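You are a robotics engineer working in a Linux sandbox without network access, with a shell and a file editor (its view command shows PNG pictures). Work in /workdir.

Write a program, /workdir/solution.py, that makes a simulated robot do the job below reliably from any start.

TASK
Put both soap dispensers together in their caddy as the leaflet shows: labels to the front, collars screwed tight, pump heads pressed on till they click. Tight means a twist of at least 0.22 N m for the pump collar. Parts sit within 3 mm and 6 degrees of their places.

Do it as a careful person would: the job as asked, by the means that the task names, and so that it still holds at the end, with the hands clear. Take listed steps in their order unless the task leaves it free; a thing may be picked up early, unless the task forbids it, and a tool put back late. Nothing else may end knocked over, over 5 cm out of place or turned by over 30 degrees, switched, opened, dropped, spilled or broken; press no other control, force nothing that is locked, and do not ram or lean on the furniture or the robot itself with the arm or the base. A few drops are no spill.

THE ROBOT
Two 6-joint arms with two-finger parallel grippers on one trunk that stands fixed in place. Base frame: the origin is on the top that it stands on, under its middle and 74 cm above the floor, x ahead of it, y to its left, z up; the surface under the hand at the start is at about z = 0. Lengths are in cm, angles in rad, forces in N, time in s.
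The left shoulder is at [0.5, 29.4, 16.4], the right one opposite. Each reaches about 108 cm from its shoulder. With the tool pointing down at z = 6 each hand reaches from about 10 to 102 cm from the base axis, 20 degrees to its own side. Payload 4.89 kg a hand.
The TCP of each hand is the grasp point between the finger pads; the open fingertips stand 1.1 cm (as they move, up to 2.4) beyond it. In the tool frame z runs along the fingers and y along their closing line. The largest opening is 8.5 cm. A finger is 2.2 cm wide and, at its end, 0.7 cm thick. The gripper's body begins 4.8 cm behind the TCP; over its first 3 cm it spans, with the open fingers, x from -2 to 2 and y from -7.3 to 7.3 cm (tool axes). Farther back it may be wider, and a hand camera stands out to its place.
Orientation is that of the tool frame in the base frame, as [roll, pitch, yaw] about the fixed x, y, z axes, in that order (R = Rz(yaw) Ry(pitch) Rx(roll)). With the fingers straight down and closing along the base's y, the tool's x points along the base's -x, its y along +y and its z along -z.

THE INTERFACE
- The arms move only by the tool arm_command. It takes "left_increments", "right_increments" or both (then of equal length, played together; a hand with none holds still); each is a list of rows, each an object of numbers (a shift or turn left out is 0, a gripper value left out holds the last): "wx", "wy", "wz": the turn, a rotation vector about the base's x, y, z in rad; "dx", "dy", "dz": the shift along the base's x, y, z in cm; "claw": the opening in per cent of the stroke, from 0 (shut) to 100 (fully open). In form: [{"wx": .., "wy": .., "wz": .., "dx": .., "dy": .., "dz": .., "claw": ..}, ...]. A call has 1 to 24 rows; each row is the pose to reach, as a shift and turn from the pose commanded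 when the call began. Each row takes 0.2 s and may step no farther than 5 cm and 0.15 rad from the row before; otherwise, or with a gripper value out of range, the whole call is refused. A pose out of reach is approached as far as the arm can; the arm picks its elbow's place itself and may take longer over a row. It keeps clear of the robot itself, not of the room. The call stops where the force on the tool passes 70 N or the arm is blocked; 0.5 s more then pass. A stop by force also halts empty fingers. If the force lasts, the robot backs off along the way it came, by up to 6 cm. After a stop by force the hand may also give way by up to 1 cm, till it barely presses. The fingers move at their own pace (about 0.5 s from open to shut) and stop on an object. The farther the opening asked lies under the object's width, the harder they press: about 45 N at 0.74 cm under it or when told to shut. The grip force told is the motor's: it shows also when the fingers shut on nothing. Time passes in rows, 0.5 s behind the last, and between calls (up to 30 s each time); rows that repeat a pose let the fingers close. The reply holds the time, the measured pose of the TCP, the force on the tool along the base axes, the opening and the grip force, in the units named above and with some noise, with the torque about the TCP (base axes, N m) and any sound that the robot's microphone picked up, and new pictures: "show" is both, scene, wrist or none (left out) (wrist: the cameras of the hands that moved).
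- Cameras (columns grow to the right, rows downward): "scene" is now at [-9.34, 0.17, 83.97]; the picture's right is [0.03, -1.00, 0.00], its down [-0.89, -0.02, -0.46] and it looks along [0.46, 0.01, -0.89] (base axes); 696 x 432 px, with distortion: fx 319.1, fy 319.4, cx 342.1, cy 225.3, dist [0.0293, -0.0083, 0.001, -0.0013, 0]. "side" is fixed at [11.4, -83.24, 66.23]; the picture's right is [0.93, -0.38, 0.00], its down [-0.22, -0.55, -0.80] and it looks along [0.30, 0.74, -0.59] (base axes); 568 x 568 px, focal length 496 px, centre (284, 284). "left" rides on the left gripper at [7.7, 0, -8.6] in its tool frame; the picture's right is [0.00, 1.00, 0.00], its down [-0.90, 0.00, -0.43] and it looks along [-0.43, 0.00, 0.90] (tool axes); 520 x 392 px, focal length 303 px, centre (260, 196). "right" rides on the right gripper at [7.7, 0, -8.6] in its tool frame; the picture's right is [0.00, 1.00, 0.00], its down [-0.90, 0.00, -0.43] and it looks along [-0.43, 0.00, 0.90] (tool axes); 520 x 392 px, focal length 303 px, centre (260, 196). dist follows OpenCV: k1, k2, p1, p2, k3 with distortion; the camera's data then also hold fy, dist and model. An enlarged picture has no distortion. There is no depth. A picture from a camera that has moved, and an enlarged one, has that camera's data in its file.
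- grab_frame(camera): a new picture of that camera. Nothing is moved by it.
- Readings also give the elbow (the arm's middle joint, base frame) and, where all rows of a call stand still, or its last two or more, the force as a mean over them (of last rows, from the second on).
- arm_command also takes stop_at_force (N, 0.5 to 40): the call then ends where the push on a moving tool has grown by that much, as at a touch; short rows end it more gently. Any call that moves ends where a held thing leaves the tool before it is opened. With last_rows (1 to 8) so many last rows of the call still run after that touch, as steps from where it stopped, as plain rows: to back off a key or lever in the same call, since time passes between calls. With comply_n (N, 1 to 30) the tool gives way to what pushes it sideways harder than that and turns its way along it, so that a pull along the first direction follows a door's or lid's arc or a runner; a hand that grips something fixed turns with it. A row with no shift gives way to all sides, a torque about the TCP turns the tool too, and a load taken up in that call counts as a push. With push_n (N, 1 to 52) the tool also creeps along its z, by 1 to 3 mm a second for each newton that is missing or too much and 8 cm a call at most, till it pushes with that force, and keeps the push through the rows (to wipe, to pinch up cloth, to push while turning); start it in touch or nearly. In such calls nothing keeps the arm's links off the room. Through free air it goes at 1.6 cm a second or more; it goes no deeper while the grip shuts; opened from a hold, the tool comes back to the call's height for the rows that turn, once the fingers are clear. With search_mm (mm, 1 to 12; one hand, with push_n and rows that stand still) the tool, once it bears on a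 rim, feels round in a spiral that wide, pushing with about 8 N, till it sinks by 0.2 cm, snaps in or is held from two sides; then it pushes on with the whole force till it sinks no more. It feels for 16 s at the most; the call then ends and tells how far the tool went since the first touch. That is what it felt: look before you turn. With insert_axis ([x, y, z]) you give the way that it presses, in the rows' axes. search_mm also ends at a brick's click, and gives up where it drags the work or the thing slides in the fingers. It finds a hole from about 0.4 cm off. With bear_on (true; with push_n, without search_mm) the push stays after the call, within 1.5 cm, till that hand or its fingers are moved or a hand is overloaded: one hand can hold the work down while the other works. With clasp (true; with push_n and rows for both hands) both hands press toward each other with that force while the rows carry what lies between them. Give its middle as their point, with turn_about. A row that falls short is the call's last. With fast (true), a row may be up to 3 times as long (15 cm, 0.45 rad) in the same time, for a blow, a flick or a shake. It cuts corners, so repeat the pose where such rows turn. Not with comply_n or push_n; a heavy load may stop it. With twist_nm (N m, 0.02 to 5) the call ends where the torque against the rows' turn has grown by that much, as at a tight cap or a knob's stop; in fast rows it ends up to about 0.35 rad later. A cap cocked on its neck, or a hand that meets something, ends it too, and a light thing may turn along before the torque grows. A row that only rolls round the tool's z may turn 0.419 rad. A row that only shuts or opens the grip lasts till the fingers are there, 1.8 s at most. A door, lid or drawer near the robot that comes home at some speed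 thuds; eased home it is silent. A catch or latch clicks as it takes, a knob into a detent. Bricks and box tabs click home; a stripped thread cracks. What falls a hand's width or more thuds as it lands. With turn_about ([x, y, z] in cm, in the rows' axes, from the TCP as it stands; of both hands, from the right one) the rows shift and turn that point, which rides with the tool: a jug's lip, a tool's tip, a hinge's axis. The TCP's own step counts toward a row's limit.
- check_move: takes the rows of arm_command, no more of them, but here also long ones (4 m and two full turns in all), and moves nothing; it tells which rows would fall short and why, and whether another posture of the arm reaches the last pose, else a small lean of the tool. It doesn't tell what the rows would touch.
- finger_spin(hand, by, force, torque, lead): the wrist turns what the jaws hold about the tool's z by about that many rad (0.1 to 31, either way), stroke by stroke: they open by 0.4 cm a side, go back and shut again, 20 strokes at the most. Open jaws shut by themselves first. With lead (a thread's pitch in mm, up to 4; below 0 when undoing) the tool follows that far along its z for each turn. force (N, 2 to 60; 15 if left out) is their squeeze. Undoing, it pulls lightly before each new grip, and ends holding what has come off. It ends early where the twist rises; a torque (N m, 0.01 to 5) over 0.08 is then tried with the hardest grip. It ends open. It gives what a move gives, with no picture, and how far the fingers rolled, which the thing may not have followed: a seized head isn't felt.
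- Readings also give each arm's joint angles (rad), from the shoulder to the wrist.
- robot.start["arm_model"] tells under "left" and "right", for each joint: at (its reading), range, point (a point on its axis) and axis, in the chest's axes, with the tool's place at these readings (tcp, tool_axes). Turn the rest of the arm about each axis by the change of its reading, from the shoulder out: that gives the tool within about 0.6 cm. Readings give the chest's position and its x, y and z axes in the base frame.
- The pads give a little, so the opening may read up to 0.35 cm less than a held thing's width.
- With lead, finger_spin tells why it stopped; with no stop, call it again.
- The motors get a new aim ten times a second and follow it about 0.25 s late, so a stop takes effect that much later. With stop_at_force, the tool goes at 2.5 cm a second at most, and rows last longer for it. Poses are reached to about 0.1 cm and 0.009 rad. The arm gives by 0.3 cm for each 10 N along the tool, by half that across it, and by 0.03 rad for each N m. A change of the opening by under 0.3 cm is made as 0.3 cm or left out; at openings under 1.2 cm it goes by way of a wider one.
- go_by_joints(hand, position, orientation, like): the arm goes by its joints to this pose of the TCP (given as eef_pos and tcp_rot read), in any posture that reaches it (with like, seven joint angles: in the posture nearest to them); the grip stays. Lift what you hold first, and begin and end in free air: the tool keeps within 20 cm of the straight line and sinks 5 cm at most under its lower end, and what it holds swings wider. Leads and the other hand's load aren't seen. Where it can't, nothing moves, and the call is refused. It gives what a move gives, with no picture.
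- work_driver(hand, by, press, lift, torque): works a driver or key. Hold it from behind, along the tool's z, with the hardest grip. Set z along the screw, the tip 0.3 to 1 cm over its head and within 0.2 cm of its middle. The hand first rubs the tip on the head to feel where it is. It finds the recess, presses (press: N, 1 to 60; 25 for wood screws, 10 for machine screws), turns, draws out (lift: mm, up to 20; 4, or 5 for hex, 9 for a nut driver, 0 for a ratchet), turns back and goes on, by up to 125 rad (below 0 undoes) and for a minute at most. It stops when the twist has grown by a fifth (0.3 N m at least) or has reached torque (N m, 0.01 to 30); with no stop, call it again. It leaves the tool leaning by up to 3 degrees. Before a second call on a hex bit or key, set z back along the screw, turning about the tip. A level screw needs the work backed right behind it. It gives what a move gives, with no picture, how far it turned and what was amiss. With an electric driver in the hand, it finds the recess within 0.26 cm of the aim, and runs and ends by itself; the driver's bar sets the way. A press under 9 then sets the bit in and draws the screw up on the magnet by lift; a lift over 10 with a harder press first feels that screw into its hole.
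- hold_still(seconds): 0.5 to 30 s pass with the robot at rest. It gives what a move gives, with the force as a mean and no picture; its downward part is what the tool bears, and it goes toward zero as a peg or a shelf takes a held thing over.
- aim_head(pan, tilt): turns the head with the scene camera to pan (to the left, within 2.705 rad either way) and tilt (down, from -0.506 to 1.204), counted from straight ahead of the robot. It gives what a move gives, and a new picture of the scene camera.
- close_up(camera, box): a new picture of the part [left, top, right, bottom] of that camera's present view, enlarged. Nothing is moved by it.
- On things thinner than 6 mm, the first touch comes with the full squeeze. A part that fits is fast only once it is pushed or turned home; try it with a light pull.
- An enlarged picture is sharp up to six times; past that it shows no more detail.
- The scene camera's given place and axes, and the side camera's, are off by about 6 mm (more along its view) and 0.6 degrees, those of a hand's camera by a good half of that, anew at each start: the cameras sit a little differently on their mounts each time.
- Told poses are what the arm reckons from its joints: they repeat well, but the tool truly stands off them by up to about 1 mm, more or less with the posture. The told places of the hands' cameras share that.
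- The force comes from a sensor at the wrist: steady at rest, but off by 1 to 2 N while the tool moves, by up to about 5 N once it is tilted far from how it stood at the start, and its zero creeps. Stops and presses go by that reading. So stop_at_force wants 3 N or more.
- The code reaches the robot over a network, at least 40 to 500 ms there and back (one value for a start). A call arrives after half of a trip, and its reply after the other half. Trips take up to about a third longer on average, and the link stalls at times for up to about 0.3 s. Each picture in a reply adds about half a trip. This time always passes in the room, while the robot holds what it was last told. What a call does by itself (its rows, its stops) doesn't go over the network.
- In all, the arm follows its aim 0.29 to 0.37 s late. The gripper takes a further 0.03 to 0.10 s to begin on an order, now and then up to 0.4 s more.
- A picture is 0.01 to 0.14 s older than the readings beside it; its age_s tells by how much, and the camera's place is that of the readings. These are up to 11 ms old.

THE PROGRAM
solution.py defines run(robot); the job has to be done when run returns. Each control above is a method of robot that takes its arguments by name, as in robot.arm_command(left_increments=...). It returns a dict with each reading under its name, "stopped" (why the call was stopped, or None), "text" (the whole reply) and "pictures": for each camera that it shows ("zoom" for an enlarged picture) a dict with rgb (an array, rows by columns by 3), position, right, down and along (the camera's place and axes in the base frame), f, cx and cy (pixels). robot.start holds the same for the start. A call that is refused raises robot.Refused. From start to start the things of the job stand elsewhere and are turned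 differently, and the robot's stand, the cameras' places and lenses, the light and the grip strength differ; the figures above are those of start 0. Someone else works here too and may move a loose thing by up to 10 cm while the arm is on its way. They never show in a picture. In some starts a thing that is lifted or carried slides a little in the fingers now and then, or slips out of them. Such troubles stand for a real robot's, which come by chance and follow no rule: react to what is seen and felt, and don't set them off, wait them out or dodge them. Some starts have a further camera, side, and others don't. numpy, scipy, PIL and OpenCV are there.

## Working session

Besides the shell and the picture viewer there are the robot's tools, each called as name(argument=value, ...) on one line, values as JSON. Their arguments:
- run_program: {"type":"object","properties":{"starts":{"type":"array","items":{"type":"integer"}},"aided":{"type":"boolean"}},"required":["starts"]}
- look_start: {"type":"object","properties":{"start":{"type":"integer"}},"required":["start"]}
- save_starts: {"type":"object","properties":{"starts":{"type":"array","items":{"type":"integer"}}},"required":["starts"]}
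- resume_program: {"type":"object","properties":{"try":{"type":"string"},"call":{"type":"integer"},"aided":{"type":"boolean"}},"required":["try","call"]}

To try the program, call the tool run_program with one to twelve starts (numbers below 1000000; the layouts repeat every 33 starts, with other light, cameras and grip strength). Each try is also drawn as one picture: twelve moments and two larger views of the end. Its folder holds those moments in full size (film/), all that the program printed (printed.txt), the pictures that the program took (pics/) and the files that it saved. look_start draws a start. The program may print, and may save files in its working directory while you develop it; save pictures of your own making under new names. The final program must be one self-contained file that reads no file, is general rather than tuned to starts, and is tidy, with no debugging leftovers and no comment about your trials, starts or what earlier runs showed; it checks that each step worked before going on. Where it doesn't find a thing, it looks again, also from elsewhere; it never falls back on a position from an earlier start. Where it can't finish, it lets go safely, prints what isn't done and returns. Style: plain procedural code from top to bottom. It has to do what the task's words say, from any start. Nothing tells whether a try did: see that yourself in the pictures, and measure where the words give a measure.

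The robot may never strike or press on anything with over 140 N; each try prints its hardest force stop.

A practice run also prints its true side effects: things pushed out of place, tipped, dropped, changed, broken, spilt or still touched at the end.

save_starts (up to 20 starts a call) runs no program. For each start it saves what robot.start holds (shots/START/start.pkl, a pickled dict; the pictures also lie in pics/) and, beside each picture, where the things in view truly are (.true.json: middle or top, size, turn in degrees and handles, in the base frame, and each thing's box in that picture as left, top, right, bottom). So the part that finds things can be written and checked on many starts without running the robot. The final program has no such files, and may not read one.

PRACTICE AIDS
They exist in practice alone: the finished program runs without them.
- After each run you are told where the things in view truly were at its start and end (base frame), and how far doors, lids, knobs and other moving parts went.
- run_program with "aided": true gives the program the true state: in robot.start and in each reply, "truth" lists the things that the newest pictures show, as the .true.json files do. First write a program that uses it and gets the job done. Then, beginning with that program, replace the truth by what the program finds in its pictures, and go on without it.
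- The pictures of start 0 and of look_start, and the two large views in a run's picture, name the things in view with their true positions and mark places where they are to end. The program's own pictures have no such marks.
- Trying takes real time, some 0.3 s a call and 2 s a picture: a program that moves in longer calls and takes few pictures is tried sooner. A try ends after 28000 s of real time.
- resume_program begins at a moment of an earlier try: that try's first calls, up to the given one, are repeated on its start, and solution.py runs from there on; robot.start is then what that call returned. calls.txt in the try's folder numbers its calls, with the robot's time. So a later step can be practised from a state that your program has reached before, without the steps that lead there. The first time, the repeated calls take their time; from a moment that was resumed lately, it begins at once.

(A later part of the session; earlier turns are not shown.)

run_program(starts=[234,238,240,243,246,249,250,251,252,254,256,258], aided=true)

```text
start 234: the program ran to its end; ended at 761 s after 427 calls; force stops 0; side effects: none; picture: runs/026_start234/film.png
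truly, at the start (base frame, cm): soap caddy middle [35.5, 14.4, 1.8], turned -102.0 degrees; hand soap bottle middle [19.9, 40.8, 5.7], turned -94.0 degrees; neck seal middle [23.3, 22.6, 0.4], turned 36.0 degrees; pump insert middle [42.5, -5.6, 8.1], turned -91.0 degrees; stem sleeve middle [24.2, 17.1, 0.6], turned -30.0 degrees; dish soap bottle middle [33.0, 32.6, 6.7], turned 76.0 degrees; neck seal middle [22.8, 7.6, 0.4], turned 170.0 degrees; pump insert middle [42.2, -14.6, 8.1], turned -91.0 degrees; stem sleeve middle [26.3, -25.5, 0.6], turned 177.0 degrees; pump collar middle [27.0, -1.7, 2.0], turned -91.0 degrees; pump head middle [33.6, -5.4, 2.1], turned -91.0 degrees; pump collar middle [26.7, -17.7, 2.0], turned -91.0 degrees; pump head middle [33.4, -14.4, 2.1], turned -91.0 degrees; leaflet middle [58.0, 13.6, 13.3], turned -91.0 degrees; pump board middle [34.8, -9.9, 5.7], turned -91.0 degrees; napkin middle [37.2, -38.3, 2.7], its own corners [[41.1, -38.1, 0.6], [45.0, -44.4, 2.5], [28.7, -51.2, 0.7], [29.4, -26.4, 4.4]], 36% lying open
truly, at the end (base frame, cm): soap caddy middle [35.5, 14.4, 1.8], turned -102.0 degrees; hand soap bottle middle [36.5, 18.9, 6.5], turned -104.0 degrees; neck seal middle [34.6, 9.9, 11.9], turned 15.0 degrees; pump insert middle [36.5, 18.8, 9.0], turned -81.0 degrees; stem sleeve middle [34.6, 9.9, 13.4], turned -30.0 degrees; dish soap bottle middle [34.6, 9.9, 6.5], turned -104.0 degrees; neck seal middle [36.5, 18.8, 11.9], turned -166.0 degrees; pump insert middle [34.5, 9.9, 9.0], turned -84.0 degrees; stem sleeve middle [36.6, 18.8, 13.4], turned -131.0 degrees; pump collar middle [36.5, 18.9, 11.8], turned -104.0 degrees; pump head middle [35.2, 19.1, 15.7], turned -103.0 degrees; pump collar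 middle [34.6, 9.9, 11.8], turned -82.0 degrees; pump head middle [33.2, 10.1, 15.7], turned -102.0 degrees; bottle board middle [33.1, 38.9, 0.7], turned -104.0 degrees
255 s: the fingers missed the seal
263 s: the seal is not where it was seen

start 238: the program ran to its end; ended at 878 s after 462 calls; force stops 0; side effects: none; picture: runs/026_start238/film.png
truly, at the start (base frame, cm): soap caddy middle [36.3, 10.5, 1.8], turned -74.0 degrees; hand soap bottle middle [22.8, 16.1, 5.7], turned 125.0 degrees; neck seal middle [39.9, 36.3, 1.4], turned -15.0 degrees; pump insert middle [43.5, -10.5, 8.1], turned -90.0 degrees; stem sleeve middle [22.1, -7.1, 0.6], turned -106.0 degrees; dish soap bottle middle [42.9, 46.1, 5.7], turned 137.0 degrees; neck seal middle [20.2, 25.8, 0.4], turned 103.0 degrees; pump insert middle [43.5, -19.5, 8.1], turned -90.0 degrees; stem sleeve middle [23.0, 5.9, 0.6], turned -84.0 degrees; pump collar middle [28.0, -7.0, 2.0], turned -90.0 degrees; pump head middle [35.0, -11.6, 2.1], turned 98.0 degrees; pump collar middle [28.0, -23.0, 2.0], turned -90.0 degrees; pump head middle [34.6, -19.5, 2.1], turned -90.0 degrees; leaflet middle [58.1, 10.6, 13.3], turned -89.0 degrees; bottle board middle [35.3, 32.6, 0.7], turned -92.0 degrees; pump board middle [36.0, -15.0, 5.7], turned -90.0 degrees
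truly, at the end (base frame, cm): soap caddy middle [36.3, 10.5, 1.8], turned -74.0 degrees; hand soap bottle middle [35.1, 14.9, 6.5], turned -76.0 degrees; neck seal middle [37.5, 6.0, 11.9], turned -60.0 degrees; pump insert middle [35.1, 14.9, 9.0], turned -82.0 degrees; stem sleeve middle [37.6, 6.0, 13.4], turned -109.0 degrees; dish soap bottle middle [37.6, 6.1, 6.5], turned -77.0 degrees; neck seal middle [35.1, 14.9, 11.9], turned 91.0 degrees; pump insert middle [37.5, 6.0, 9.0], turned -74.0 degrees; stem sleeve middle [35.0, 14.9, 13.4], turned -88.0 degrees; pump collar middle [35.1, 14.9, 11.8], turned 106.0 degrees; pump head middle [33.8, 14.6, 15.6], turned -77.0 degrees; pump collar middle [37.6, 6.1, 11.8], turned -69.0 degrees; pump head middle [36.2, 5.7, 15.7], turned -75.0 degrees; napkin middle [37.2, -43.3, 2.7], its own corners [[41.1, -43.1, 0.6], [45.0, -49.4, 2.5], [28.7, -56.2, 0.7], [29.4, -31.4, 4.4]], 36% lying open; linen basket middle [37.0, -45.5, 3.3], turned -90.0 degrees; bottle board middle [35.3, 32.6, 0.7], turned -92.0 degrees
297 s: the insert is not where it was seen
411 s: the fingers missed the collar
424 s: the collar is not where it was seen

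start 240: the program ran to its end; ended at 753 s after 486 calls; force stops 0; side effects: soap pump1 is still touched; picture: runs/026_start240/film.png
truly, at the start (base frame, cm): soap caddy middle [33.4, 0.4, 1.8], turned -83.0 degrees; hand soap bottle middle [22.7, 41.9, 2.7], turned 16.0 degrees; neck seal middle [20.7, 20.2, 0.4], turned -2.0 degrees; pump insert middle [43.5, -20.5, 8.1], turned -90.0 degrees; stem sleeve middle [22.2, -15.8, 0.6], turned -17.0 degrees; dish soap bottle middle [34.8, 20.1, 6.7], turned 9.0 degrees; neck seal middle [54.0, 26.4, 0.4], turned 83.0 degrees; pump insert middle [43.5, -29.5, 8.1], turned -90.0 degrees; stem sleeve middle [21.9, -5.1, 0.6], turned 57.0 degrees; pump collar middle [29.5, -15.8, 2.0], turned -14.0 degrees; pump head middle [34.6, -20.5, 2.1], turned -90.0 degrees; pump collar middle [28.0, -33.0, 2.0], turned -90.0 degrees; pump head middle [34.6, -29.5, 2.1], turned -90.0 degrees; pump board middle [36.0, -25.0, 5.7], turned -90.0 degrees; leaflet middle [59.4, 0.5, 13.3], turned -87.0 degrees; napkin middle [37.2, -53.3, 2.7], its own corners [[41.1, -53.1, 0.6], [45.0, -59.4, 2.5], [28.7, -66.2, 0.7], [29.4, -41.4, 4.4]], 36% lying open
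truly, at the end (base frame, cm): soap caddy middle [33.4, 0.4, 1.8], turned -84.0 degrees; hand soap bottle middle [32.9, 4.9, 6.5], turned -85.0 degrees; neck seal middle [32.9, 4.9, 11.9], turned -10.0 degrees; pump insert middle [33.9, -4.1, 9.0], turned -87.0 degrees; stem sleeve middle [22.2, -15.8, 0.6], turned -17.0 degrees; dish soap bottle middle [33.8, -4.1, 6.5], turned -83.0 degrees; neck seal middle [33.8, -4.1, 11.9], turned 49.0 degrees; pump insert middle [35.9, 46.0, 37.6], turned -70.0 degrees; stem sleeve middle [21.9, -5.1, 0.6], turned 57.0 degrees; pump collar middle [29.5, -15.8, 2.0], turned -14.0 degrees; pump head middle [34.7, -20.5, 2.1], turned -90.0 degrees; pump collar middle [28.0, -33.0, 2.0], turned -90.0 degrees; pump head middle [34.7, -29.5, 2.1], turned -90.0 degrees; leaflet middle [59.4, 0.5, 13.3], turned -87.0 degrees; bottle board middle [35.0, 24.0, 0.7], turned -90.0 degrees
180 s: the amber bottle is not where it was seen
580 s: the insert does not go onto its seat
603 s: the insert does not go onto its seat
633 s: the insert is not where it was seen
752 s: the insert does not go onto its seat

start 243: the program ran to its end; ended at 735 s after 393 calls; force stops 0; side effects: none; picture: runs/026_start243/film.png
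truly, at the start (base frame, cm): soap caddy middle [33.9, 7.2, 1.8], turned -92.0 degrees; hand soap bottle middle [41.1, 39.2, 6.7], turned 3.0 degrees; neck seal middle [10.8, 25.2, 0.4], turned 116.0 degrees; pump insert middle [43.5, -10.5, 8.1], turned -90.0 degrees; stem sleeve middle [15.9, -6.5, 0.6], turned 48.0 degrees; dish soap bottle middle [19.3, 21.8, 5.7], turned -94.0 degrees; neck seal middle [39.8, 26.4, 1.4], turned -141.0 degrees; pump insert middle [43.5, -19.5, 8.1], turned -90.0 degrees; stem sleeve middle [26.0, 6.8, 0.6], turned 18.0 degrees; pump collar middle [28.0, -7.0, 2.0], turned -90.0 degrees; pump head middle [34.6, -10.5, 2.1], turned -90.0 degrees; pump collar middle [28.0, -23.0, 2.0], turned -90.0 degrees; pump head middle [34.6, -19.5, 2.1], turned -90.0 degrees; leaflet middle [59.8, 10.1, 13.3], turned -90.0 degrees; pump board middle [36.0, -15.0, 5.7], turned -90.0 degrees; bottle board middle [35.0, 34.0, 0.7], turned -90.0 degrees
truly, at the end (base frame, cm): soap caddy middle [33.9, 7.2, 1.8], turned -92.0 degrees; hand soap bottle middle [34.1, 11.7, 6.5], turned -94.0 degrees; neck seal middle [33.7, 2.6, 11.9], turned 82.0 degrees; pump insert middle [33.7, 2.6, 9.0], turned -78.0 degrees; stem sleeve middle [33.8, 2.6, 13.4], turned 78.0 degrees; dish soap bottle middle [33.8, 2.5, 6.5], turned -94.0 degrees; neck seal middle [34.1, 11.8, 11.9], turned -171.0 degrees; pump insert middle [34.1, 11.8, 9.0], turned -64.0 degrees; stem sleeve middle [34.1, 11.8, 13.4], turned 34.0 degrees; pump collar middle [34.1, 11.7, 11.8], turned -105.0 degrees; pump head middle [32.8, 11.9, 15.7], turned -94.0 degrees; pump collar middle [33.8, 2.5, 11.8], turned -74.0 degrees; pump head middle [32.4, 2.7, 15.7], turned -94.0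 degrees; napkin middle [37.2, -43.3, 2.7], its own corners [[41.1, -43.1, 0.6], [45.0, -49.4, 2.5], [28.7, -56.2, 0.7], [29.4, -31.4, 4.4]], 36% lying open; linen basket middle [37.0, -45.5, 3.3], turned -90.0 degrees; bottle board middle [35.0, 34.0, 0.7], turned -90.0 degrees

start 246: the program ran to its end; ended at 815 s after 397 calls; force stops 0; side effects: none; picture: runs/026_start246/film.png
truly, at the start (base frame, cm): soap caddy middle [36.9, 4.2, 1.8], turned -106.0 degrees; hand soap bottle middle [22.3, 24.6, 5.7], turned 97.0 degrees; neck seal middle [26.2, 9.9, 0.4], turned 68.0 degrees; pump insert middle [43.1, -15.3, 8.1], turned -89.0 degrees; stem sleeve middle [26.0, 5.8, 0.6], turned -7.0 degrees; dish soap bottle middle [38.6, 29.2, 6.7], turned 30.0 degrees; neck seal middle [49.5, 30.3, 0.4], turned 81.0 degrees; pump insert middle [43.2, -24.3, 8.1], turned -89.0 degrees; stem sleeve middle [39.5, -9.7, 1.6], turned -136.0 degrees; pump collar middle [27.6, -12.0, 2.0], turned -89.0 degrees; pump head middle [34.2, -15.4, 2.1], turned -89.0 degrees; pump collar middle [27.8, -28.0, 2.0], turned -89.0 degrees; pump head middle [34.4, -24.4, 2.1], turned -89.0 degrees; leaflet middle [58.5, 5.5, 13.3], turned -93.0 degrees; pump board middle [35.7, -19.9, 5.7], turned -89.0 degrees; napkin middle [37.2, -48.3, 2.7], its own corners [[41.1, -48.1, 0.6], [45.0, -54.4, 2.5], [28.7, -61.2, 0.7], [29.4, -36.4, 4.4]], 36% lying open
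truly, at the end (base frame, cm): soap caddy middle [36.8, 4.2, 1.8], turned -104.0 degrees; hand soap bottle middle [38.0, 8.7, 6.5], turned -107.0 degrees; neck seal middle [38.0, 8.7, 11.9], turned 72.0 degrees; pump insert middle [35.7, -0.2, 9.0], turned -86.0 degrees; stem sleeve middle [35.6, -0.2, 13.4], turned -13.0 degrees; dish soap bottle middle [35.6, -0.2, 6.5], turned -106.0 degrees; neck seal middle [35.7, -0.2, 11.9], turned 43.0 degrees; pump insert middle [38.0, 8.7, 9.0], turned -78.0 degrees; stem sleeve middle [37.9, 8.7, 13.4], turned -125.0 degrees; pump collar middle [35.6, -0.2, 11.8], turned 179.0 degrees; pump head middle [36.7, 9.0, 15.7], turned -106.0 degrees; pump collar middle [38.0, 8.7, 11.8], turned -61.0 degrees; pump head middle [34.4, 0.2, 15.7], turned -105.0 degrees; napkin middle [37.2, -48.3, 2.7], its own corners [[41.1, -48.1, 0.6], [45.0, -54.4, 2.5], [28.7, -61.2, 0.7], [29.4, -36.4, 4.4]], 36% lying open; linen basket middle [37.0, -50.5, 3.3], turned -90.0 degrees
670 s: the sleeve is not where it was seen

start 249: the program ran to its end; ended at 768 s after 387 calls; force stops 0; side effects: none; picture: runs/026_start249/film.png
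truly, at the start (base frame, cm): soap caddy middle [33.7, -0.4, 1.8], turned -74.0 degrees; hand soap bottle middle [37.2, 16.1, 6.7], turned -163.0 degrees; neck seal middle [19.1, 14.1, 0.4], turned 163.0 degrees; pump insert middle [43.5, -20.5, 8.1], turned -90.0 degrees; stem sleeve middle [35.0, -35.0, 1.6], turned -154.0 degrees; dish soap bottle middle [25.9, 20.2, 6.7], turned -23.0 degrees; neck seal middle [60.3, 26.1, 0.4], turned 98.0 degrees; pump insert middle [43.5, -29.5, 8.1], turned -90.0 degrees; stem sleeve middle [21.4, 6.9, 0.6], turned 100.0 degrees; pump collar middle [28.0, -17.0, 2.0], turned -90.0 degrees; pump head middle [34.7, -20.5, 2.1], turned -90.0 degrees; pump collar middle [28.0, -33.0, 2.0], turned -90.0 degrees; pump head middle [34.7, -29.5, 2.1], turned -90.0 degrees; leaflet middle [58.9, -0.4, 13.3], turned -87.0 degrees; bottle board middle [35.0, 24.0, 0.7], turned -90.0 degrees; napkin middle [37.3, -53.3, 2.7], its own corners [[41.1, -53.1, 0.6], [45.0, -59.4, 2.5], [28.7, -66.2, 0.7], [29.4, -41.4, 4.4]], 36% lying open
truly, at the end (base frame, cm): soap caddy middle [33.5, -0.4, 1.8], turned -73.0 degrees; hand soap bottle middle [32.2, 4.1, 6.5], turned -75.0 degrees; neck seal middle [32.2, 4.1, 11.9], turned 166.0 degrees; pump insert middle [34.8, -4.8, 9.0], turned -78.0 degrees; stem sleeve middle [34.8, -4.7, 13.4], turned -135.0 degrees; dish soap bottle middle [34.8, -4.8, 6.5], turned -75.0 degrees; neck seal middle [34.9, -4.8, 11.9], turned 46.0 degrees; pump insert middle [32.1, 4.1, 9.0], turned -46.0 degrees; stem sleeve middle [32.1, 4.1, 13.4], turned 116.0 degrees; pump collar middle [32.2, 4.1, 11.8], turned 125.0 degrees; pump head middle [33.5, -5.1, 15.7], turned -75.0 degrees; pump collar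 middle [34.8, -4.8, 11.8], turned -77.0 degrees; pump head middle [30.8, 3.7, 15.7], turned -75.0 degrees; napkin middle [37.3, -53.3, 2.7], its own corners [[41.1, -53.1, 0.6], [45.0, -59.4, 2.5], [28.7, -66.2, 0.7], [29.4, -41.4, 4.4]], 36% lying open; linen basket middle [37.0, -55.5, 3.3], turned -90.0 degrees

start 250: the program ran to its end; ended at 758 s after 396 calls; force stops 0; side effects: none; picture: runs/026_start250/film.png
truly, at the start (base frame, cm): soap caddy middle [34.7, -2.4, 1.8], turned -93.0 degrees; hand soap bottle middle [32.5, 14.3, 6.7], turned -145.0 degrees; neck seal middle [45.1, 7.6, 0.4], turned -9.0 degrees; pump insert middle [42.8, -20.7, 8.1], turned -91.0 degrees; stem sleeve middle [21.5, -6.6, 0.6], turned -120.0 degrees; dish soap bottle middle [18.5, 4.8, 5.7], turned -38.0 degrees; neck seal middle [25.5, 22.8, 1.4], turned -106.0 degrees; pump insert middle [42.7, -29.7, 8.1], turned -91.0 degrees; stem sleeve middle [19.4, -12.9, 0.6], turned -103.0 degrees; pump collar middle [27.4, -16.9, 2.0], turned -91.0 degrees; pump head middle [34.0, -20.5, 2.1], turned -91.0 degrees; pump collar middle [27.1, -32.9, 2.0], turned -91.0 degrees; pump head middle [33.8, -29.5, 2.1], turned -91.0 degrees; leaflet middle [59.2, -0.2, 13.3], turned -93.0 degrees; pump board middle [35.2, -25.0, 5.7], turned -91.0 degrees; napkin middle [37.3, -53.3, 2.7], its own corners [[41.1, -53.1, 0.6], [45.0, -59.4, 2.5], [28.7, -66.2, 0.7], [29.4, -41.4, 4.4]], 36% lying open
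truly, at the end (base frame, cm): soap caddy middle [34.7, -2.4, 1.8], turned -93.0 degrees; hand soap bottle middle [35.0, 2.2, 6.5], turned -95.0 degrees; neck seal middle [34.5, -7.0, 11.9], turned -33.0 degrees; pump insert middle [34.5, -7.0, 9.0], turned -67.0 degrees; stem sleeve middle [34.5, -7.0, 13.4], turned -124.0 degrees; dish soap bottle middle [34.5, -7.0, 6.5], turned -95.0 degrees; neck seal middle [35.1, 2.1, 11.9], turned -124.0 degrees; pump insert middle [35.1, 2.2, 9.0], turned -51.0 degrees; stem sleeve middle [35.1, 2.2, 13.4], turned -109.0 degrees; pump collar middle [35.0, 2.2, 11.8], turned -95.0 degrees; pump head middle [33.7, 2.2, 15.7], turned -94.0 degrees; pump collar middle [34.5, -7.0, 11.8], turned -71.0 degrees; pump head middle [33.1, -6.9, 15.7], turned -93.0 degrees; napkin middle [37.3, -53.3, 2.7], its own corners [[41.1, -53.1, 0.6], [45.0, -59.4, 2.5], [28.7, -66.2, 0.7], [29.4, -41.4, 4.4]], 36% lying open; linen basket middle [37.0, -55.5, 3.3], turned -90.0 degrees
456 s: the fingers missed the collar
477 s: the collar is not where it was seen

start 251: the program ran to its end; ended at 719 s after 364 calls; force stops 0; side effects: none; picture: runs/026_start251/film.png
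truly, at the start (base frame, cm): soap caddy middle [36.3, 15.5, 1.8], turned -104.0 degrees; hand soap bottle middle [19.4, 29.2, 5.7], turned 171.0 degrees; neck seal middle [43.9, 34.7, 1.4], turned 78.0 degrees; pump insert middle [42.4, -5.7, 8.1], turned -92.0 degrees; stem sleeve middle [39.0, -0.4, 1.6], turned -19.0 degrees; dish soap bottle middle [38.2, 47.5, 6.7], turned 39.0 degrees; neck seal middle [38.3, 36.6, 1.4], turned 154.0 degrees; pump insert middle [42.2, -14.7, 8.1], turned -92.0 degrees; stem sleeve middle [27.0, -6.5, 1.6], turned 150.0 degrees; pump collar middle [27.0, -1.7, 2.0], turned -92.0 degrees; pump head middle [33.6, -5.4, 2.1], turned -92.0 degrees; pump collar middle [24.5, -19.2, 2.0], turned -125.0 degrees; pump head middle [33.3, -14.4, 2.1], turned -92.0 degrees; leaflet middle [58.5, 14.4, 13.3], turned -93.0 degrees; pump board middle [34.8, -9.9, 5.7], turned -92.0 degrees; bottle board middle [35.0, 38.9, 0.7], turned -88.0 degrees
truly, at the end (base frame, cm): soap caddy middle [36.3, 15.5, 1.8], turned -105.0 degrees; hand soap bottle middle [37.5, 20.0, 6.5], turned -106.0 degrees; neck seal middle [37.5, 20.0, 11.9], turned 57.0 degrees; pump insert middle [37.4, 20.0, 9.0], turned -78.0 degrees; stem sleeve middle [35.2, 11.0, 13.4], turned -5.0 degrees; dish soap bottle middle [35.2, 11.1, 6.5], turned -106.0 degrees; neck seal middle [35.2, 11.0, 11.9], turned 106.0 degrees; pump insert middle [35.2, 11.0, 9.0], turned -79.0 degrees; stem sleeve middle [37.4, 20.0, 13.4], turned 164.0 degrees; pump collar middle [37.5, 20.0, 11.8], turned -82.0 degrees; pump head middle [36.1, 20.3, 15.7], turned -106.0 degrees; pump collar middle [35.2, 11.1, 11.8], turned -124.0 degrees; pump head middle [33.9, 11.4, 15.7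], turned -106.0 degrees; napkin middle [37.3, -38.3, 2.7], its own corners [[41.1, -38.1, 0.6], [45.0, -44.4, 2.5], [28.7, -51.2, 0.7], [29.4, -26.4, 4.4]], 36% lying open; linen basket middle [37.0, -40.5, 3.3], turned -90.0 degrees; bottle board middle [35.0, 38.9, 0.7], turned -88.0 degrees

start 252: the program ran to its end; ended at 748 s after 387 calls; force stops 0; side effects: none; picture: runs/026_start252/film.png
truly, at the start (base frame, cm): soap caddy middle [36.2, 10.7, 1.8], turned -84.0 degrees; hand soap bottle middle [21.9, 24.8, 5.7], turned -164.0 degrees; neck seal middle [25.9, 9.3, 0.4], turned 115.0 degrees; pump insert middle [43.5, -10.5, 8.1], turned -90.0 degrees; stem sleeve middle [15.9, 6.3, 0.6], turned -49.0 degrees; neck seal middle [29.9, 36.9, 1.4], turned -15.0 degrees; pump insert middle [43.5, -19.5, 8.1], turned -90.0 degrees; stem sleeve middle [33.5, -29.8, 0.6], turned -25.0 degrees; pump collar middle [26.6, -9.3, 2.0], turned 163.0 degrees; pump head middle [36.2, -10.5, 2.1], turned -40.0 degrees; pump collar middle [28.0, -23.0, 2.0], turned -90.0 degrees; pump head middle [34.6, -19.5, 2.1], turned -90.0 degrees; pump board middle [36.0, -15.0, 5.7], turned -90.0 degrees; leaflet middle [59.4, 10.0, 13.3], turned -95.0 degrees; napkin middle [37.2, -43.3, 2.7], its own corners [[41.1, -43.1, 0.6], [45.0, -49.4, 2.5], [28.7, -56.2, 0.7], [29.4, -31.4, 4.4]], 36% lying open; linen basket middle [37.0, -45.5, 3.3], turned -90.0 degrees
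truly, at the end (base frame, cm): soap caddy middle [36.2, 10.7, 1.8], turned -84.0 degrees; hand soap bottle middle [35.7, 15.3, 6.5], turned -86.0 degrees; neck seal middle [35.7, 15.3, 11.9], turned 133.0 degrees; pump insert middle [36.8, 6.1, 9.0], turned -69.0 degrees; stem sleeve middle [36.7, 6.2, 13.4], turned -70.0 degrees; dish soap bottle middle [36.7, 6.2, 6.5], turned -85.0 degrees; neck seal middle [36.8, 6.2, 11.9], turned -37.0 degrees; pump insert middle [35.7, 15.3, 9.0], turned -51.0 degrees; stem sleeve middle [35.7, 15.3, 13.4], turned 30.0 degrees; pump collar middle [36.7, 6.2, 11.8], turned 155.0 degrees; pump head middle [35.4, 6.0, 15.6], turned -85.0 degrees; pump collar middle [35.7, 15.3, 11.8], turned -71.0 degrees; pump head middle [34.3, 15.2, 15.7], turned -85.0 degrees; napkin middle [37.2, -43.3, 2.7], its own corners [[41.1, -43.1, 0.6], [45.0, -49.4, 2.5], [28.7, -56.2, 0.7], [29.4, -31.4, 4.4]], 36% lying open; linen basket middle [37.0, -45.5, 3.3], turned -90.0 degrees

start 254: the program ran to its end; ended at 746 s after 381 calls; force stops 0; side effects: none; picture: runs/026_start254/film.png
truly, at the start (base frame, cm): soap caddy middle [34.5, 10.0, 1.8], turned -89.0 degrees; hand soap bottle middle [21.3, 42.1, 5.7], turned -3.0 degrees; neck seal middle [47.1, 40.2, 0.4], turned 140.0 degrees; pump insert middle [43.2, -9.9, 8.1], turned -92.0 degrees; stem sleeve middle [12.9, -0.8, 0.6], turned 178.0 degrees; dish soap bottle middle [38.8, 26.5, 6.7], turned 38.0 degrees; neck seal middle [43.6, 13.4, 0.4], turned -150.0 degrees; pump insert middle [42.8, -18.9, 8.1], turned -92.0 degrees; stem sleeve middle [25.8, 18.5, 0.6], turned -27.0 degrees; pump collar middle [27.8, -5.8, 2.0], turned -92.0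 degrees; pump head middle [36.4, -10.1, 2.1], turned 125.0 degrees; pump collar middle [27.2, -21.8, 2.0], turned -92.0 degrees; pump head middle [34.0, -18.6, 2.1], turned -92.0 degrees; leaflet middle [58.7, 8.3, 13.3], turned -89.0 degrees; bottle board middle [34.1, 33.8, 0.7], turned -91.0 degrees; pump board middle [35.5, -14.1, 5.7], turned -92.0 degrees
truly, at the end (base frame, cm): soap caddy middle [34.5, 10.0, 1.8], turned -89.0 degrees; hand soap bottle middle [34.5, 14.6, 6.5], turned -92.0 degrees; neck seal middle [34.5, 14.6, 11.9], turned 90.0 degrees; pump insert middle [34.5, 14.6, 9.0], turned -84.0 degrees; stem sleeve middle [34.5, 14.6, 13.4], turned -148.0 degrees; dish soap bottle middle [34.5, 5.4, 6.5], turned -91.0 degrees; neck seal middle [34.5, 5.5, 11.9], turned -151.0 degrees; pump insert middle [34.5, 5.5, 9.0], turned -69.0 degrees; stem sleeve middle [34.5, 5.5, 13.4], turned -42.0 degrees; pump collar middle [34.5, 5.4, 11.8], turned -91.0 degrees; pump head middle [33.1, 14.6, 15.7], turned -90.0 degrees; pump collar middle [34.5, 14.6, 11.8], turned 105.0 degrees; pump head middle [33.2, 5.5, 15.7], turned -93.0 degrees; napkin middle [37.2, -43.3, 2.7], its own corners [[41.1, -43.1, 0.6], [45.0, -49.4, 2.5], [28.7, -56.2, 0.7], [29.4, -31.4, 4.4]], 36% lying open; linen basket middle [37.0, -45.5, 3.3], turned -90.0 degrees; bottle board middle [34.1, 33.8, 0.7], turned -91.0 degrees

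start 256: the program ran to its end; ended at 451 s after 324 calls; force stops 0; side effects: none; picture: runs/026_start256/film.png
truly, at the start (base frame, cm): soap caddy middle [36.6, 2.0, 1.8], turned -93.0 degrees; hand soap bottle middle [36.3, 36.4, 6.7], turned 123.0 degrees; neck seal middle [31.4, 20.8, 1.4], turned -83.0 degrees; pump insert middle [43.5, -15.5, 8.1], turned -90.0 degrees; stem sleeve middle [39.0, -30.6, 1.6], turned 15.0 degrees; dish soap bottle middle [18.8, 28.6, 5.7], turned 92.0 degrees; neck seal middle [27.0, 12.0, 0.4], turned -148.0 degrees; pump insert middle [43.5, -24.5, 8.1], turned -90.0 degrees; stem sleeve middle [53.1, -25.3, 0.6], turned 10.0 degrees; pump collar middle [26.2, -12.2, 2.0], turned -67.0 degrees; pump head middle [34.6, -15.5, 2.1], turned -90.0 degrees; pump collar middle [28.0, -28.0, 2.0], turned -90.0 degrees; pump head middle [34.6, -24.5, 2.1], turned -90.0 degrees; leaflet middle [57.0, 5.0, 13.3], turned -90.0 degrees; pump board middle [36.0, -20.0, 5.7], turned -90.0 degrees; napkin middle [37.2, -48.3, 2.7], its own corners [[41.1, -48.1, 0.6], [45.0, -54.4, 2.5], [28.7, -61.2, 0.7], [29.4, -36.4, 4.4]], 36% lying open
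truly, at the end (base frame, cm): soap caddy middle [36.6, 2.0, 1.8], turned -93.0 degrees; hand soap bottle middle [36.8, 6.5, 6.5], turned -93.0 degrees; neck seal middle [36.4, -2.7, 11.9], turned -115.0 degrees; pump insert middle [20.2, -11.7, 0.9], turned -68.0 degrees; stem sleeve middle [39.0, -30.6, 1.6], turned 15.0 degrees; dish soap bottle middle [36.4, -2.7, 6.5], turned -93.0 degrees; neck seal middle [36.8, 6.5, 11.9], turned -154.0 degrees; pump insert middle [36.4, -2.7, 9.0], turned -63.0 degrees; stem sleeve middle [53.1, -25.3, 0.6], turned 10.0 degrees; pump collar middle [26.2, -12.2, 2.0], turned -67.0 degrees; pump head middle [34.6, -15.5, 2.1], turned -90.0 degrees; pump collar middle [28.0, -28.0, 2.0], turned -90.0 degrees; pump head middle [34.6, -24.5, 2.1], turned -90.0 degrees; pump board middle [36.0, -20.0, 5.7], turned -90.0 degrees; leaflet middle [57.0, 5.0, 13.3], turned -90.0 degrees; napkin middle [37.2, -48.3, 2.7], its own corners [[41.1, -48.1, 0.6], [45.0, -54.4, 2.5], [28.7, -61.2, 0.7], [29.4, -36.4, 4.4]], 36% lying open
356 s: the insert does not go onto its seat
380 s: the insert does not go onto its seat
400 s: the insert is not where it was seen
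451 s: the insert cannot be reached

start 258: the program ran to its end; ended at 772 s after 391 calls; force stops 0; side effects: none; picture: runs/026_start258/film.png
truly, at the start (base frame, cm): soap caddy middle [31.8, 17.6, 1.8], turned -99.0 degrees; hand soap bottle middle [29.8, 34.4, 6.7], turned 28.0 degrees; neck seal middle [26.5, 46.9, 1.4], turned -162.0 degrees; pump insert middle [43.5, -0.5, 8.1], turned -90.0 degrees; stem sleeve middle [51.1, -6.9, 0.6], turned -73.0 degrees; dish soap bottle middle [18.7, 31.2, 5.7], turned -129.0 degrees; neck seal middle [21.6, 16.6, 0.4], turned -146.0 degrees; pump insert middle [43.5, -9.5, 8.1], turned -90.0 degrees; stem sleeve middle [41.0, 5.1, 1.6], turned -64.0 degrees; pump collar middle [28.0, 3.0, 2.0], turned -90.0 degrees; pump head middle [37.4, -1.1, 2.1], turned 162.0 degrees; pump collar middle [28.0, -13.0, 2.0], turned -90.0 degrees; pump head middle [34.6, -9.5, 2.1], turned -90.0 degrees; pump board middle [36.0, -5.0, 5.7], turned -90.0 degrees; leaflet middle [58.7, 19.3, 13.3], turned -86.0 degrees; bottle board middle [35.0, 44.0, 0.7], turned -90.0 degrees
truly, at the end (base frame, cm): soap caddy middle [31.8, 17.6, 1.8], turned -100.0 degrees; hand soap bottle middle [32.6, 22.1, 6.5], turned -101.0 degrees; neck seal middle [31.0, 13.1, 11.9], turned 124.0 degrees; pump insert middle [32.5, 22.1, 9.0], turned -74.0 degrees; stem sleeve middle [32.5, 22.1, 13.4], turned -38.0 degrees; dish soap bottle middle [31.0, 13.0, 6.5], turned -101.0 degrees; neck seal middle [32.5, 22.1, 11.9], turned -129.0 degrees; pump insert middle [31.0, 13.1, 9.0], turned -85.0 degrees; stem sleeve middle [31.1, 13.1, 13.4], turned -61.0 degrees; pump collar middle [31.0, 13.0, 11.8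], turned -109.0 degrees; pump head middle [29.7, 13.3, 15.7], turned -100.0 degrees; pump collar middle [32.6, 22.1, 11.8], turned -81.0 degrees; pump head middle [31.2, 22.3, 15.6], turned -100.0 degrees; napkin middle [37.2, -33.3, 2.7], its own corners [[41.1, -33.1, 0.6], [45.0, -39.4, 2.5], [28.7, -46.2, 0.7], [29.4, -21.4, 4.4]], 36% lying open; linen basket middle [37.0, -35.5, 3.3], turned -90.0 degrees; bottle board middle [35.0, 44.0, 0.7], turned -90.0 degrees
```

```bash
cd /workdir && grep -n "=====\|##" runs/026_start256/log.txt | cut -c1-150; awk '/===== install \[\(.insert/{c++} c>=2' runs/026_start256/log.txt | cut -c1-230 | head -120
```

```text
1:===== survey [('bottle', 'amber bottle')] call 0 cpu 0 real 0
60:===== install [('bottle', 'green bottle')] call 56 cpu 39 real 244
106:## 164 s: the bottle is fitted (green bottle)
107:===== install [('bottle', 'amber bottle')] call 96 cpu 45 real 398
157:## 228 s: the bottle is fitted (amber bottle)
158:===== install [('seal', 'green bottle')] call 138 cpu 49 real 513
185:## 253 s: the seal is fitted (green bottle)
186:===== install [('seal', 'amber bottle')] call 159 cpu 52 real 563
224:## 286 s: the seal is fitted (amber bottle)
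225:===== install [('insert', 'green bottle')] call 189 cpu 56 real 627
252:## 320 s: the insert is fitted (green bottle)
253:===== install [('insert', 'amber bottle')] call 212 cpu 58 real 693
303:## 356 s: the insert does not go onto its seat
343:## 380 s: the insert does not go onto its seat
355:## 400 s: the insert is not where it was seen
396:## 451 s: the insert cannot be reached
===== install [('insert', 'amber bottle')] call 212 cpu 58 real 693
214 322s R travel<hover_over<grasp<fetch n6  p[ 43.52 -15.67  20.38] tilt0 yaw44 gap2.24 g0 F[1.  0.4 0.3]  
    plan 2 right cost-1.1 gap2.2 directTrue nearFalse p[ 43.53 -15.62  14.41] z[ 0.  0. -1.] y[-0.7   0.72  0.  ]
215 R close_up look<grasp<fetch<install
    recognise insert 0.38 at[ 43.52 -15.52   1.4 ] tilt0.0 yaw179 err[ 0.02 -0.02 -0.  ] truetilt0 dyaw-1
217 324s R travel<hover_over<grasp<fetch n2  p[ 43.49 -15.5   20.39] tilt0 yaw44 gap2.24 g0 F[0.8 0.4 0.7]  
    plan 2 right cost-1.4 gap2.2 directTrue nearTrue p[ 43.52 -15.52  14.41] z[ 0. -0. -1.] y[-0.69  0.72 -0.  ]
218 328s R feel<grasp<fetch<install n14 {'stop_at_force': 8} p[ 43.55 -15.48  14.5 ] tilt0 yaw43 gap2.24 g0 F[ 1.  -0.3  0. ]  
219 329s R set_gap<take_hold<grasp<fetch n1  p[ 43.55 -15.47  14.5 ] tilt0 yaw43 gap0.76 g27 F[0.8 0.2 0.2]  
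220 331s R glide<rise<lift<fetch n6  p[ 43.53 -15.49  27.49] tilt0 yaw43 gap0.76 g28 F[ 0.3 -0.2 -0.7]  
221 332s R glide<lift<fetch<install n2  p[ 43.52 -15.48  31.47] tilt0 yaw43 gap0.76 g28 F[ 1.3 -0.2 -0.8]  
223 335s R travel<reach_one<put_on<install n8  p[38.8   5.75 32.4 ] tilt0 yaw71 gap0.76 g27 F[ 1.2 -0.2  0. ]  
224 R close_up look<check_grip<put_on<install
    grip [ 1.13 -0.1  12.63] axis [-0.09  0.   -1.  ] insert 0.31 at[38.47  4.67 19.77] tilt5.0 yaw-153 err[-0.13 -0.48  0.44] truetilt0 dyaw-1
225 R close_up look<sight_caddy<sight_seat<put_on
    caddy [-0.01  0.02] caddy 0.52 at[36.62  1.87  0.  ] tilt0.0 yaw177 err[ 0.02 -0.13  0.  ] truetilt0 dyaw-0
226 R close_up look<sight_seat<put_on<install
    seat True [0.52, 0.68] caddy 0.34 at[36.62  1.87  0.  ] tilt0.0 yaw177 err[ 0.02 -0.13  0.  ] truetilt0 dyaw-0 seal 0.67 at[36.85  6.47 11.5 ] tilt0.0 yaw177 err[-0.05 -0.03  0.  ] truetilt0 dyaw61
227 337s R glide<put_on<install n2  p[36.8   6.55 27.66] tilt5 yaw71 gap0.76 g27 F[ 1.5 -0.2 -0.8]  
228 338s R glide<put_on<install n1  p[36.88  6.4  25.73] tilt5 yaw71 gap0.76 g28 F[ 1.3  0.  -1.2]  
229 339s R feel<put_on<install n20 {'stop_at_force': 5} p[36.79  6.59 25.31] tilt5 yaw71 gap0.76 g28 F[1.  0.3 0.1] STOP stopped in row 5 (right hand): touch 
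230 R close_up look<check_grip<put_on<install
    grip [ 1.12 -0.09 12.62] axis [-0.09  0.   -1.  ] insert 0.21 at[36.79  6.56 12.64] tilt0.2 yaw-153 err[-0.08 -0.53  0.34] truetilt5 dyaw-1
231 341s R glide<rise<put_on<install n1  p[36.77  6.57 26.95] tilt5 yaw71 gap0.76 g28 F[ 1.1 -0.1 -0.8]  
233 342s R travel<reach_one<put_on<install n4  p[38.67  5.81 32.  ] tilt5 yaw71 gap0.76 g28 F[ 0.3 -0.3 -1.1]  
234 R close_up look<check_grip<put_on<install
    grip [ 1.1  -0.09 12.6 ] axis [-0.09  0.   -1.  ] insert 0.24 at[38.83  5.85 19.35] tilt0.4 yaw-153 err[-0.12 -0.56  0.45] truetilt5 dyaw-1
235 R close_up look<sight_caddy<sight_seat<put_on
    caddy [ 0.02 -0.03] caddy 0.47 at[36.64  1.84  0.  ] tilt0.0 yaw177 err[ 0.04 -0.16  0.  ] truetilt0 dyaw-0
236 R close_up look<sight_seat<put_on<install
    seat True [0.47, 0.69] caddy 0.34 at[36.64  1.84  0.  ] tilt0.0 yaw177 err[ 0.04 -0.16  0.  ] truetilt0 dyaw-0 seal 0.67 at[36.87  6.46 11.5 ] tilt0.0 yaw177 err[-0.03 -0.04  0.  ] truetilt0 dyaw61
237 344s R glide<put_on<install n2  p[36.83  6.49 27.72] tilt5 yaw71 gap0.76 g28 F[ 1.1 -0.5 -1. ]  
238 345s R glide<put_on<install n1  p[36.79  6.42 25.59] tilt5 yaw71 gap0.76 g28 F[ 0.4 -0.8  0. ]  
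239 347s R feel<put_on<install n20 {'stop_at_force': 5} p[36.81  6.41 25.34] tilt5 yaw71 gap0.76 g28 F[ 0.3 -0.6  0.5] STOP stopped in row 5 (right hand): touch 
240 R close_up look<check_grip<put_on<install
    grip [ 1.11 -0.09 12.6 ] axis [-0.09  0.   -1.  ] insert 0.17 at[36.86  6.48 12.69] tilt0.2 yaw-153 err[-0.03 -0.55  0.39] truetilt5 dyaw-1
241 348s R glide<rise<put_on<install n1  p[36.8   6.4  26.93] tilt5 yaw71 gap0.76 g28 F[ 1.1  0.2 -0.6]  
243 350s R travel<reach_one<put_on<install n4  p[38.73  5.78 31.93] tilt5 yaw71 gap0.76 g27 F[ 0.4  0.1 -1.1]  
244 R close_up look<check_grip<put_on<install
    grip [ 0.96 -0.08 13.08] axis [-0.09  0.   -1.  ] insert 0.28 at[38.85  5.92 18.82] tilt0.2 yaw-154 err[ 0.05 -0.36 -0.08] truetilt5 dyaw-2
245 R close_up look<sight_caddy<sight_seat<put_on
    caddy [-0.02 -0.02] caddy 0.45 at[36.63  1.82  0.  ] tilt0.0 yaw177 err[ 0.03 -0.18  0.  ] truetilt0 dyaw-0
246 R close_up look<sight_seat<put_on<install
    seat True [0.45, 0.67] caddy 0.34 at[36.63  1.82  0.  ] tilt0.0 yaw177 err[ 0.03 -0.18  0.  ] truetilt0 dyaw-0 seal 0.67 at[36.85  6.44 11.5 ] tilt0.0 yaw177 err[-0.05 -0.06  0.  ] truetilt0 dyaw61
247 352s R glide<put_on<install n1  p[36.7   6.32 28.21] tilt5 yaw71 gap0.76 g28 F[ 0.8  0.2 -0.4]  
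248 353s R glide<put_on<install n1  p[36.83  6.26 26.05] tilt6 yaw71 gap0.76 g28 F[ 1.   0.  -0.1]  
249 355s R feel<put_on<install n20 {'stop_at_force': 5} p[36.71  6.25 25.32] tilt5 yaw71 gap0.76 g28 F[ 0.6 -0.4  1. ] STOP stopped in row 6 (right hand): touch 
250 R close_up look<check_grip<put_on<install
    grip [ 0.96 -0.08 13.08] axis [-0.09  0.   -1.  ] insert 0.23 at[36.76  6.42 12.21] tilt0.3 yaw-153 err[-0.01 -0.27 -0.09] truetilt5 dyaw-1
251 356s R glide<rise<put_on<install n1  p[36.69  6.23 27.38] tilt5 yaw71 gap0.76 g28 F[ 1.3  0.3 -0.6]  
## 356 s: the insert does not go onto its seat
253 358s R travel<reach_one<put_on<install n4  p[38.64  5.59 32.47] tilt5 yaw71 gap0.76 g27 F[ 1.3 -0.2 -0.8]  
254 R close_up look<check_grip<put_on<install
    grip [ 0.96 -0.08 13.08] axis [-0.09  0.   -1.  ] insert 0.27 at[38.8   5.75 19.36] tilt0.3 yaw-153 err[-0.02 -0.33 -0.04] truetilt5 dyaw-1
255 R close_up look<sight_caddy<sight_seat<put_on
    caddy [0.   0.02] caddy 0.48 at[36.63  1.84  0.  ] tilt0.0 yaw177 err[ 0.03 -0.16  0.  ] truetilt0 dyaw-0
256 R close_up look<sight_seat<put_on<install
    seat True [0.48, 0.67] caddy 0.34 at[36.63  1.84  0.  ] tilt0.0 yaw177 err[ 0.03 -0.16  0.  ] truetilt0 dyaw-0 seal 0.67 at[36.85  6.46 11.5 ] tilt0.0 yaw177 err[-0.05 -0.04  0.  ] truetilt0 dyaw61
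257 360s R glide<put_on<install n2  p[36.72  6.26 28.08] tilt5 yaw71 gap0.76 g28 F[ 1.   0.  -0.9]  
258 361s R glide<put_on<install n1  p[36.72  6.25 26.1 ] tilt5 yaw71 gap0.76 g28 F[ 0.4  0.4 -0.5]  
259 363s R feel<put_on<install n20 {'stop_at_force': 5} p[36.78  6.35 25.33] tilt5 yaw71 gap0.76 g28 F[ 0.8 -0.3  0.5] STOP stopped in row 7 (right hand): touch 
260 R close_up look<check_grip<put_on<install
    grip [ 0.96 -0.08 13.08] axis [-0.09  0.   -1.  ] insert 0.20 at[36.86  6.57 12.22] tilt0.2 yaw-153 err[-0.02 -0.34 -0.08] truetilt5 dyaw-1
261 364s R glide<rise<put_on<install n1  p[36.77  6.32 27.41] tilt5 yaw71 gap0.76 g28 F[ 0.7 -0.2 -0.1]  
263 366s R travel<reach_one<put_on<install n4  p[38.62  5.56 32.44] tilt5 yaw71 gap0.76 g28 F[-0.3  0.  -0.5]  
264 R close_up look<check_grip<put_on<install
    grip [ 0.97 -0.08 13.08] axis [-0.09  0.   -1.  ] insert 0.26 at[38.78  5.72 19.32] tilt0.3 yaw-153 err[-0.04 -0.26 -0.08] truetilt5 dyaw-1
265 R close_up look<sight_caddy<sight_seat<put_on
    caddy [-0.01  0.  ] caddy 0.47 at[36.62  1.84  0.  ] tilt0.0 yaw177 err[ 0.02 -0.16  0.  ] truetilt0 dyaw-0
266 R close_up look<sight_seat<put_on<install
    seat True [0.47, 0.68] caddy 0.34 at[36.62  1.84  0.  ] tilt0.0 yaw177 err[ 0.02 -0.16  0.  ] truetilt0 dyaw-0 seal 0.67 at[36.83  6.44 11.5 ] tilt0.0 yaw177 err[ 0.03 -0.06  0.  ] truetilt0 dyaw61
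267 368s R glide<put_on<install n2  p[36.73  6.31 28.12] tilt5 yaw71 gap0.76 g28 F[ 1.  -0.3 -0.4]  
268 369s R glide<put_on<install n1  p[36.66  6.23 26.11] tilt5 yaw71 gap0.76 g28 F[ 1.5  0.3 -0.5]  
269 371s R feel<put_on<install n20 {'stop_at_force': 5} p[36.84  6.28 25.35] tilt5 yaw71 gap0.76 g28 F[ 0.6 -0.2  0.3] STOP stopped in row 6 (right hand): touch 
270 R close_up look<check_grip<put_on<install
    grip [ 0.96 -0.08 13.08] axis [-0.09  0.   -1.  ] insert 0.23 at[36.91  6.47 12.23] tilt0.2 yaw-153 err[ 0.04 -0.32 -0.07] truetilt5 dyaw-1
271 372s R glide<rise<put_on<install n1  p[36.79  6.23 27.41] tilt5 yaw71 gap0.76 g28 F[ 0.8  0.1 -0.9]  
273 374s R travel<reach_one<put_on<install n4  p[38.65  5.61 32.44] tilt5 yaw71 gap0.76 g28 F[ 0.8 -0.5 -0.5]  
274 R close_up look<check_grip<put_on<install
    grip [ 0.97 -0.08 13.08] axis [-0.09  0.   -1.  ] insert 0.26 at[38.82  5.79 19.32] tilt0.3 yaw-153 err[-0.01 -0.3  -0.08] truetilt5 dyaw-1
275 R close_up look<sight_caddy<sight_seat<put_on
    caddy [ 0.03 -0.03] caddy 0.46 at[36.64  1.82  0.  ] tilt0.0 yaw177 err[ 0.04 -0.18  0.  ] truetilt0 dyaw-0
276 R close_up look<sight_seat<put_on<install
    seat True [0.46, 0.68] caddy 0.34 at[36.64  1.82  0.  ] tilt0.0 yaw177 err[ 0.04 -0.18  0.  ] truetilt0 dyaw-0 seal 0.67 at[36.86  6.44 11.5 ] tilt0.0 yaw177 err[ 0.06 -0.06  0.  ] truetilt0 dyaw61
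277 376s R glide<put_on<install n2  p[36.69  6.29 28.1 ] tilt5 yaw71 gap0.76 g28 F[ 0.6 -0.2 -0.5]  
278 377s R glide<put_on<install n1  p[36.81  6.22 26.09] tilt5 yaw71 gap0.76 g27 F[ 0.8  0.1 -0.1]  
279 378s R feel<put_on<install n20 {'stop_at_force': 5} p[36.75  6.27 25.34] tilt5 yaw71 gap0.76 g27 F[ 0.6 -0.1  0.6] STOP stopped in row 6 (right hand): touch 
280 R close_up look<check_grip<put_on<install
    grip [ 0.97 -0.08 13.08] axis [-0.09  0.   -1.  ] insert 0.22 at[36.84  6.52 12.22] tilt0.2 yaw-153 err[-0.04 -0.3  -0.08] truetilt5 dyaw-1
281 380s R glide<rise<put_on<install n1  p[36.71  6.22 27.34] tilt5 yaw71 gap0.76 g28 F[ 0.6 -1.1 -1.3]  
## 380 s: the insert does not go onto its seat
282 R close_up look<check_grip<set_down<fetch
    grip [ 0.97 -0.08 13.09] axis [-0.09  0.   -1.  ] insert 0.24 at[36.79  6.44 14.22] tilt0.2 yaw-153 err[ 0.01 -0.27 -0.08] truetilt5 dyaw-1
284 386s R travel<reach_one<set_down<fetch n19  p[20.4   1.24  8.72] tilt85 yaw57 gap0.76 g28 F[1.5 4.8 0.6]  
285 390s R feel<set_down<fetch<install n15 {'stop_at_force': 4} p[20.4   1.25  5.31] tilt85 yaw62 gap0.76 g27 F[0.7 4.3 1.2]  
286 391s R set_gap<let_go<set_down<fetch n1  p[20.4   1.25  5.31] tilt85 yaw62 gap1.92 g0 F[1.  4.1 1.3]  
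287 392s R glide<set_down<fetch<install n3  p[23.43  6.38  5.86] tilt85 yaw62 gap1.92 g0 F[1.3 3.8 1.4]  
289 396s R travel<reach_one<inspect<grasp n15  p[32.38  2.24 20.48] tilt62 yaw-34 gap8.48 g0 F[ 0.5  3.  -0.1]  
290 R close_up look<inspect<grasp<fetch
292 400s R travel<reach_one<inspect<grasp n10  p[ 25.13 -12.21  24.68] tilt43 yaw16 gap8.48 g0 F[ 1.5  0.3 -1.6]  
293 R close_up look<inspect<grasp<fetch
    recognise insert 0.00 at[13.73 -9.8   4.87] tilt89.2 yaw149 err[-2.96  7.6   4.07] truetilt84 dyaw-53
## 400 s: the insert is not where it was seen
295 402s R travel<overview<survey<next_part n6  p[32.95 -9.84 35.15] tilt22 yaw-2 gap8.48 g0 F[0.1 0.1 0. ]  
296 R grab_frame look<overview<survey<next_part
298 405s R travel<overview<survey<next_part n6  p[ 42.33 -25.04  34.94] tilt26 yaw-2 gap8.48 g0 F[ 0.7  0.8 -0.4]  
299 R grab_frame look<overview<survey<next_part
301 407s R travel<overview<survey<next_part n6  p[ 42.99 -41.9   35.22] tilt22 yaw-1 gap8.48 g0 F[0.5 0.8 0.2]  
302 R grab_frame look<overview<survey<next_part
304 409s R park<travel<overview<survey n5  p[ 40.01 -46.03  41.91] tilt0 yaw0 gap8.48 g0 F[ 0.7 -0.2  1. ]  
306 412s L travel<overview<survey<next_part n8  p[45.8  28.81 35.22] tilt43 yaw15 gap8.52 g0 F[1.1 0.  0.1]  
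307 L grab_frame look<overview<survey<next_part
309 414s L travel<overview<survey<next_part n6  p[30.61 20.72 35.07] tilt33 yaw8 gap8.52 g0 F[ 1.1 -0.1 -0.6]  
310 L grab_frame look<overview<survey<next_part
312 416s L travel<overview<survey<next_part n5  p[38.6   6.52 35.03] tilt24 yaw-0 gap8.52 g0 F[ 0.6  1.6 -0.3]  
313 L grab_frame look<overview<survey<next_part
315 420s L travel<overview<survey<next_part n12  p[43.04 48.64 35.05] tilt22 yaw-1 gap8.52 g0 F[ 0.9  0.1 -0.2]  
316 L grab_frame look<overview<survey<next_part
     pump board 0.35 at[ 36.05 -20.13   0.  ] tilt0.0 yaw-180
     caddy 0.34 at[36.64  1.84  0.  ] tilt0.0 yaw177 err[ 0.04 -0.16  0.  ] truetilt0 dyaw-0
```

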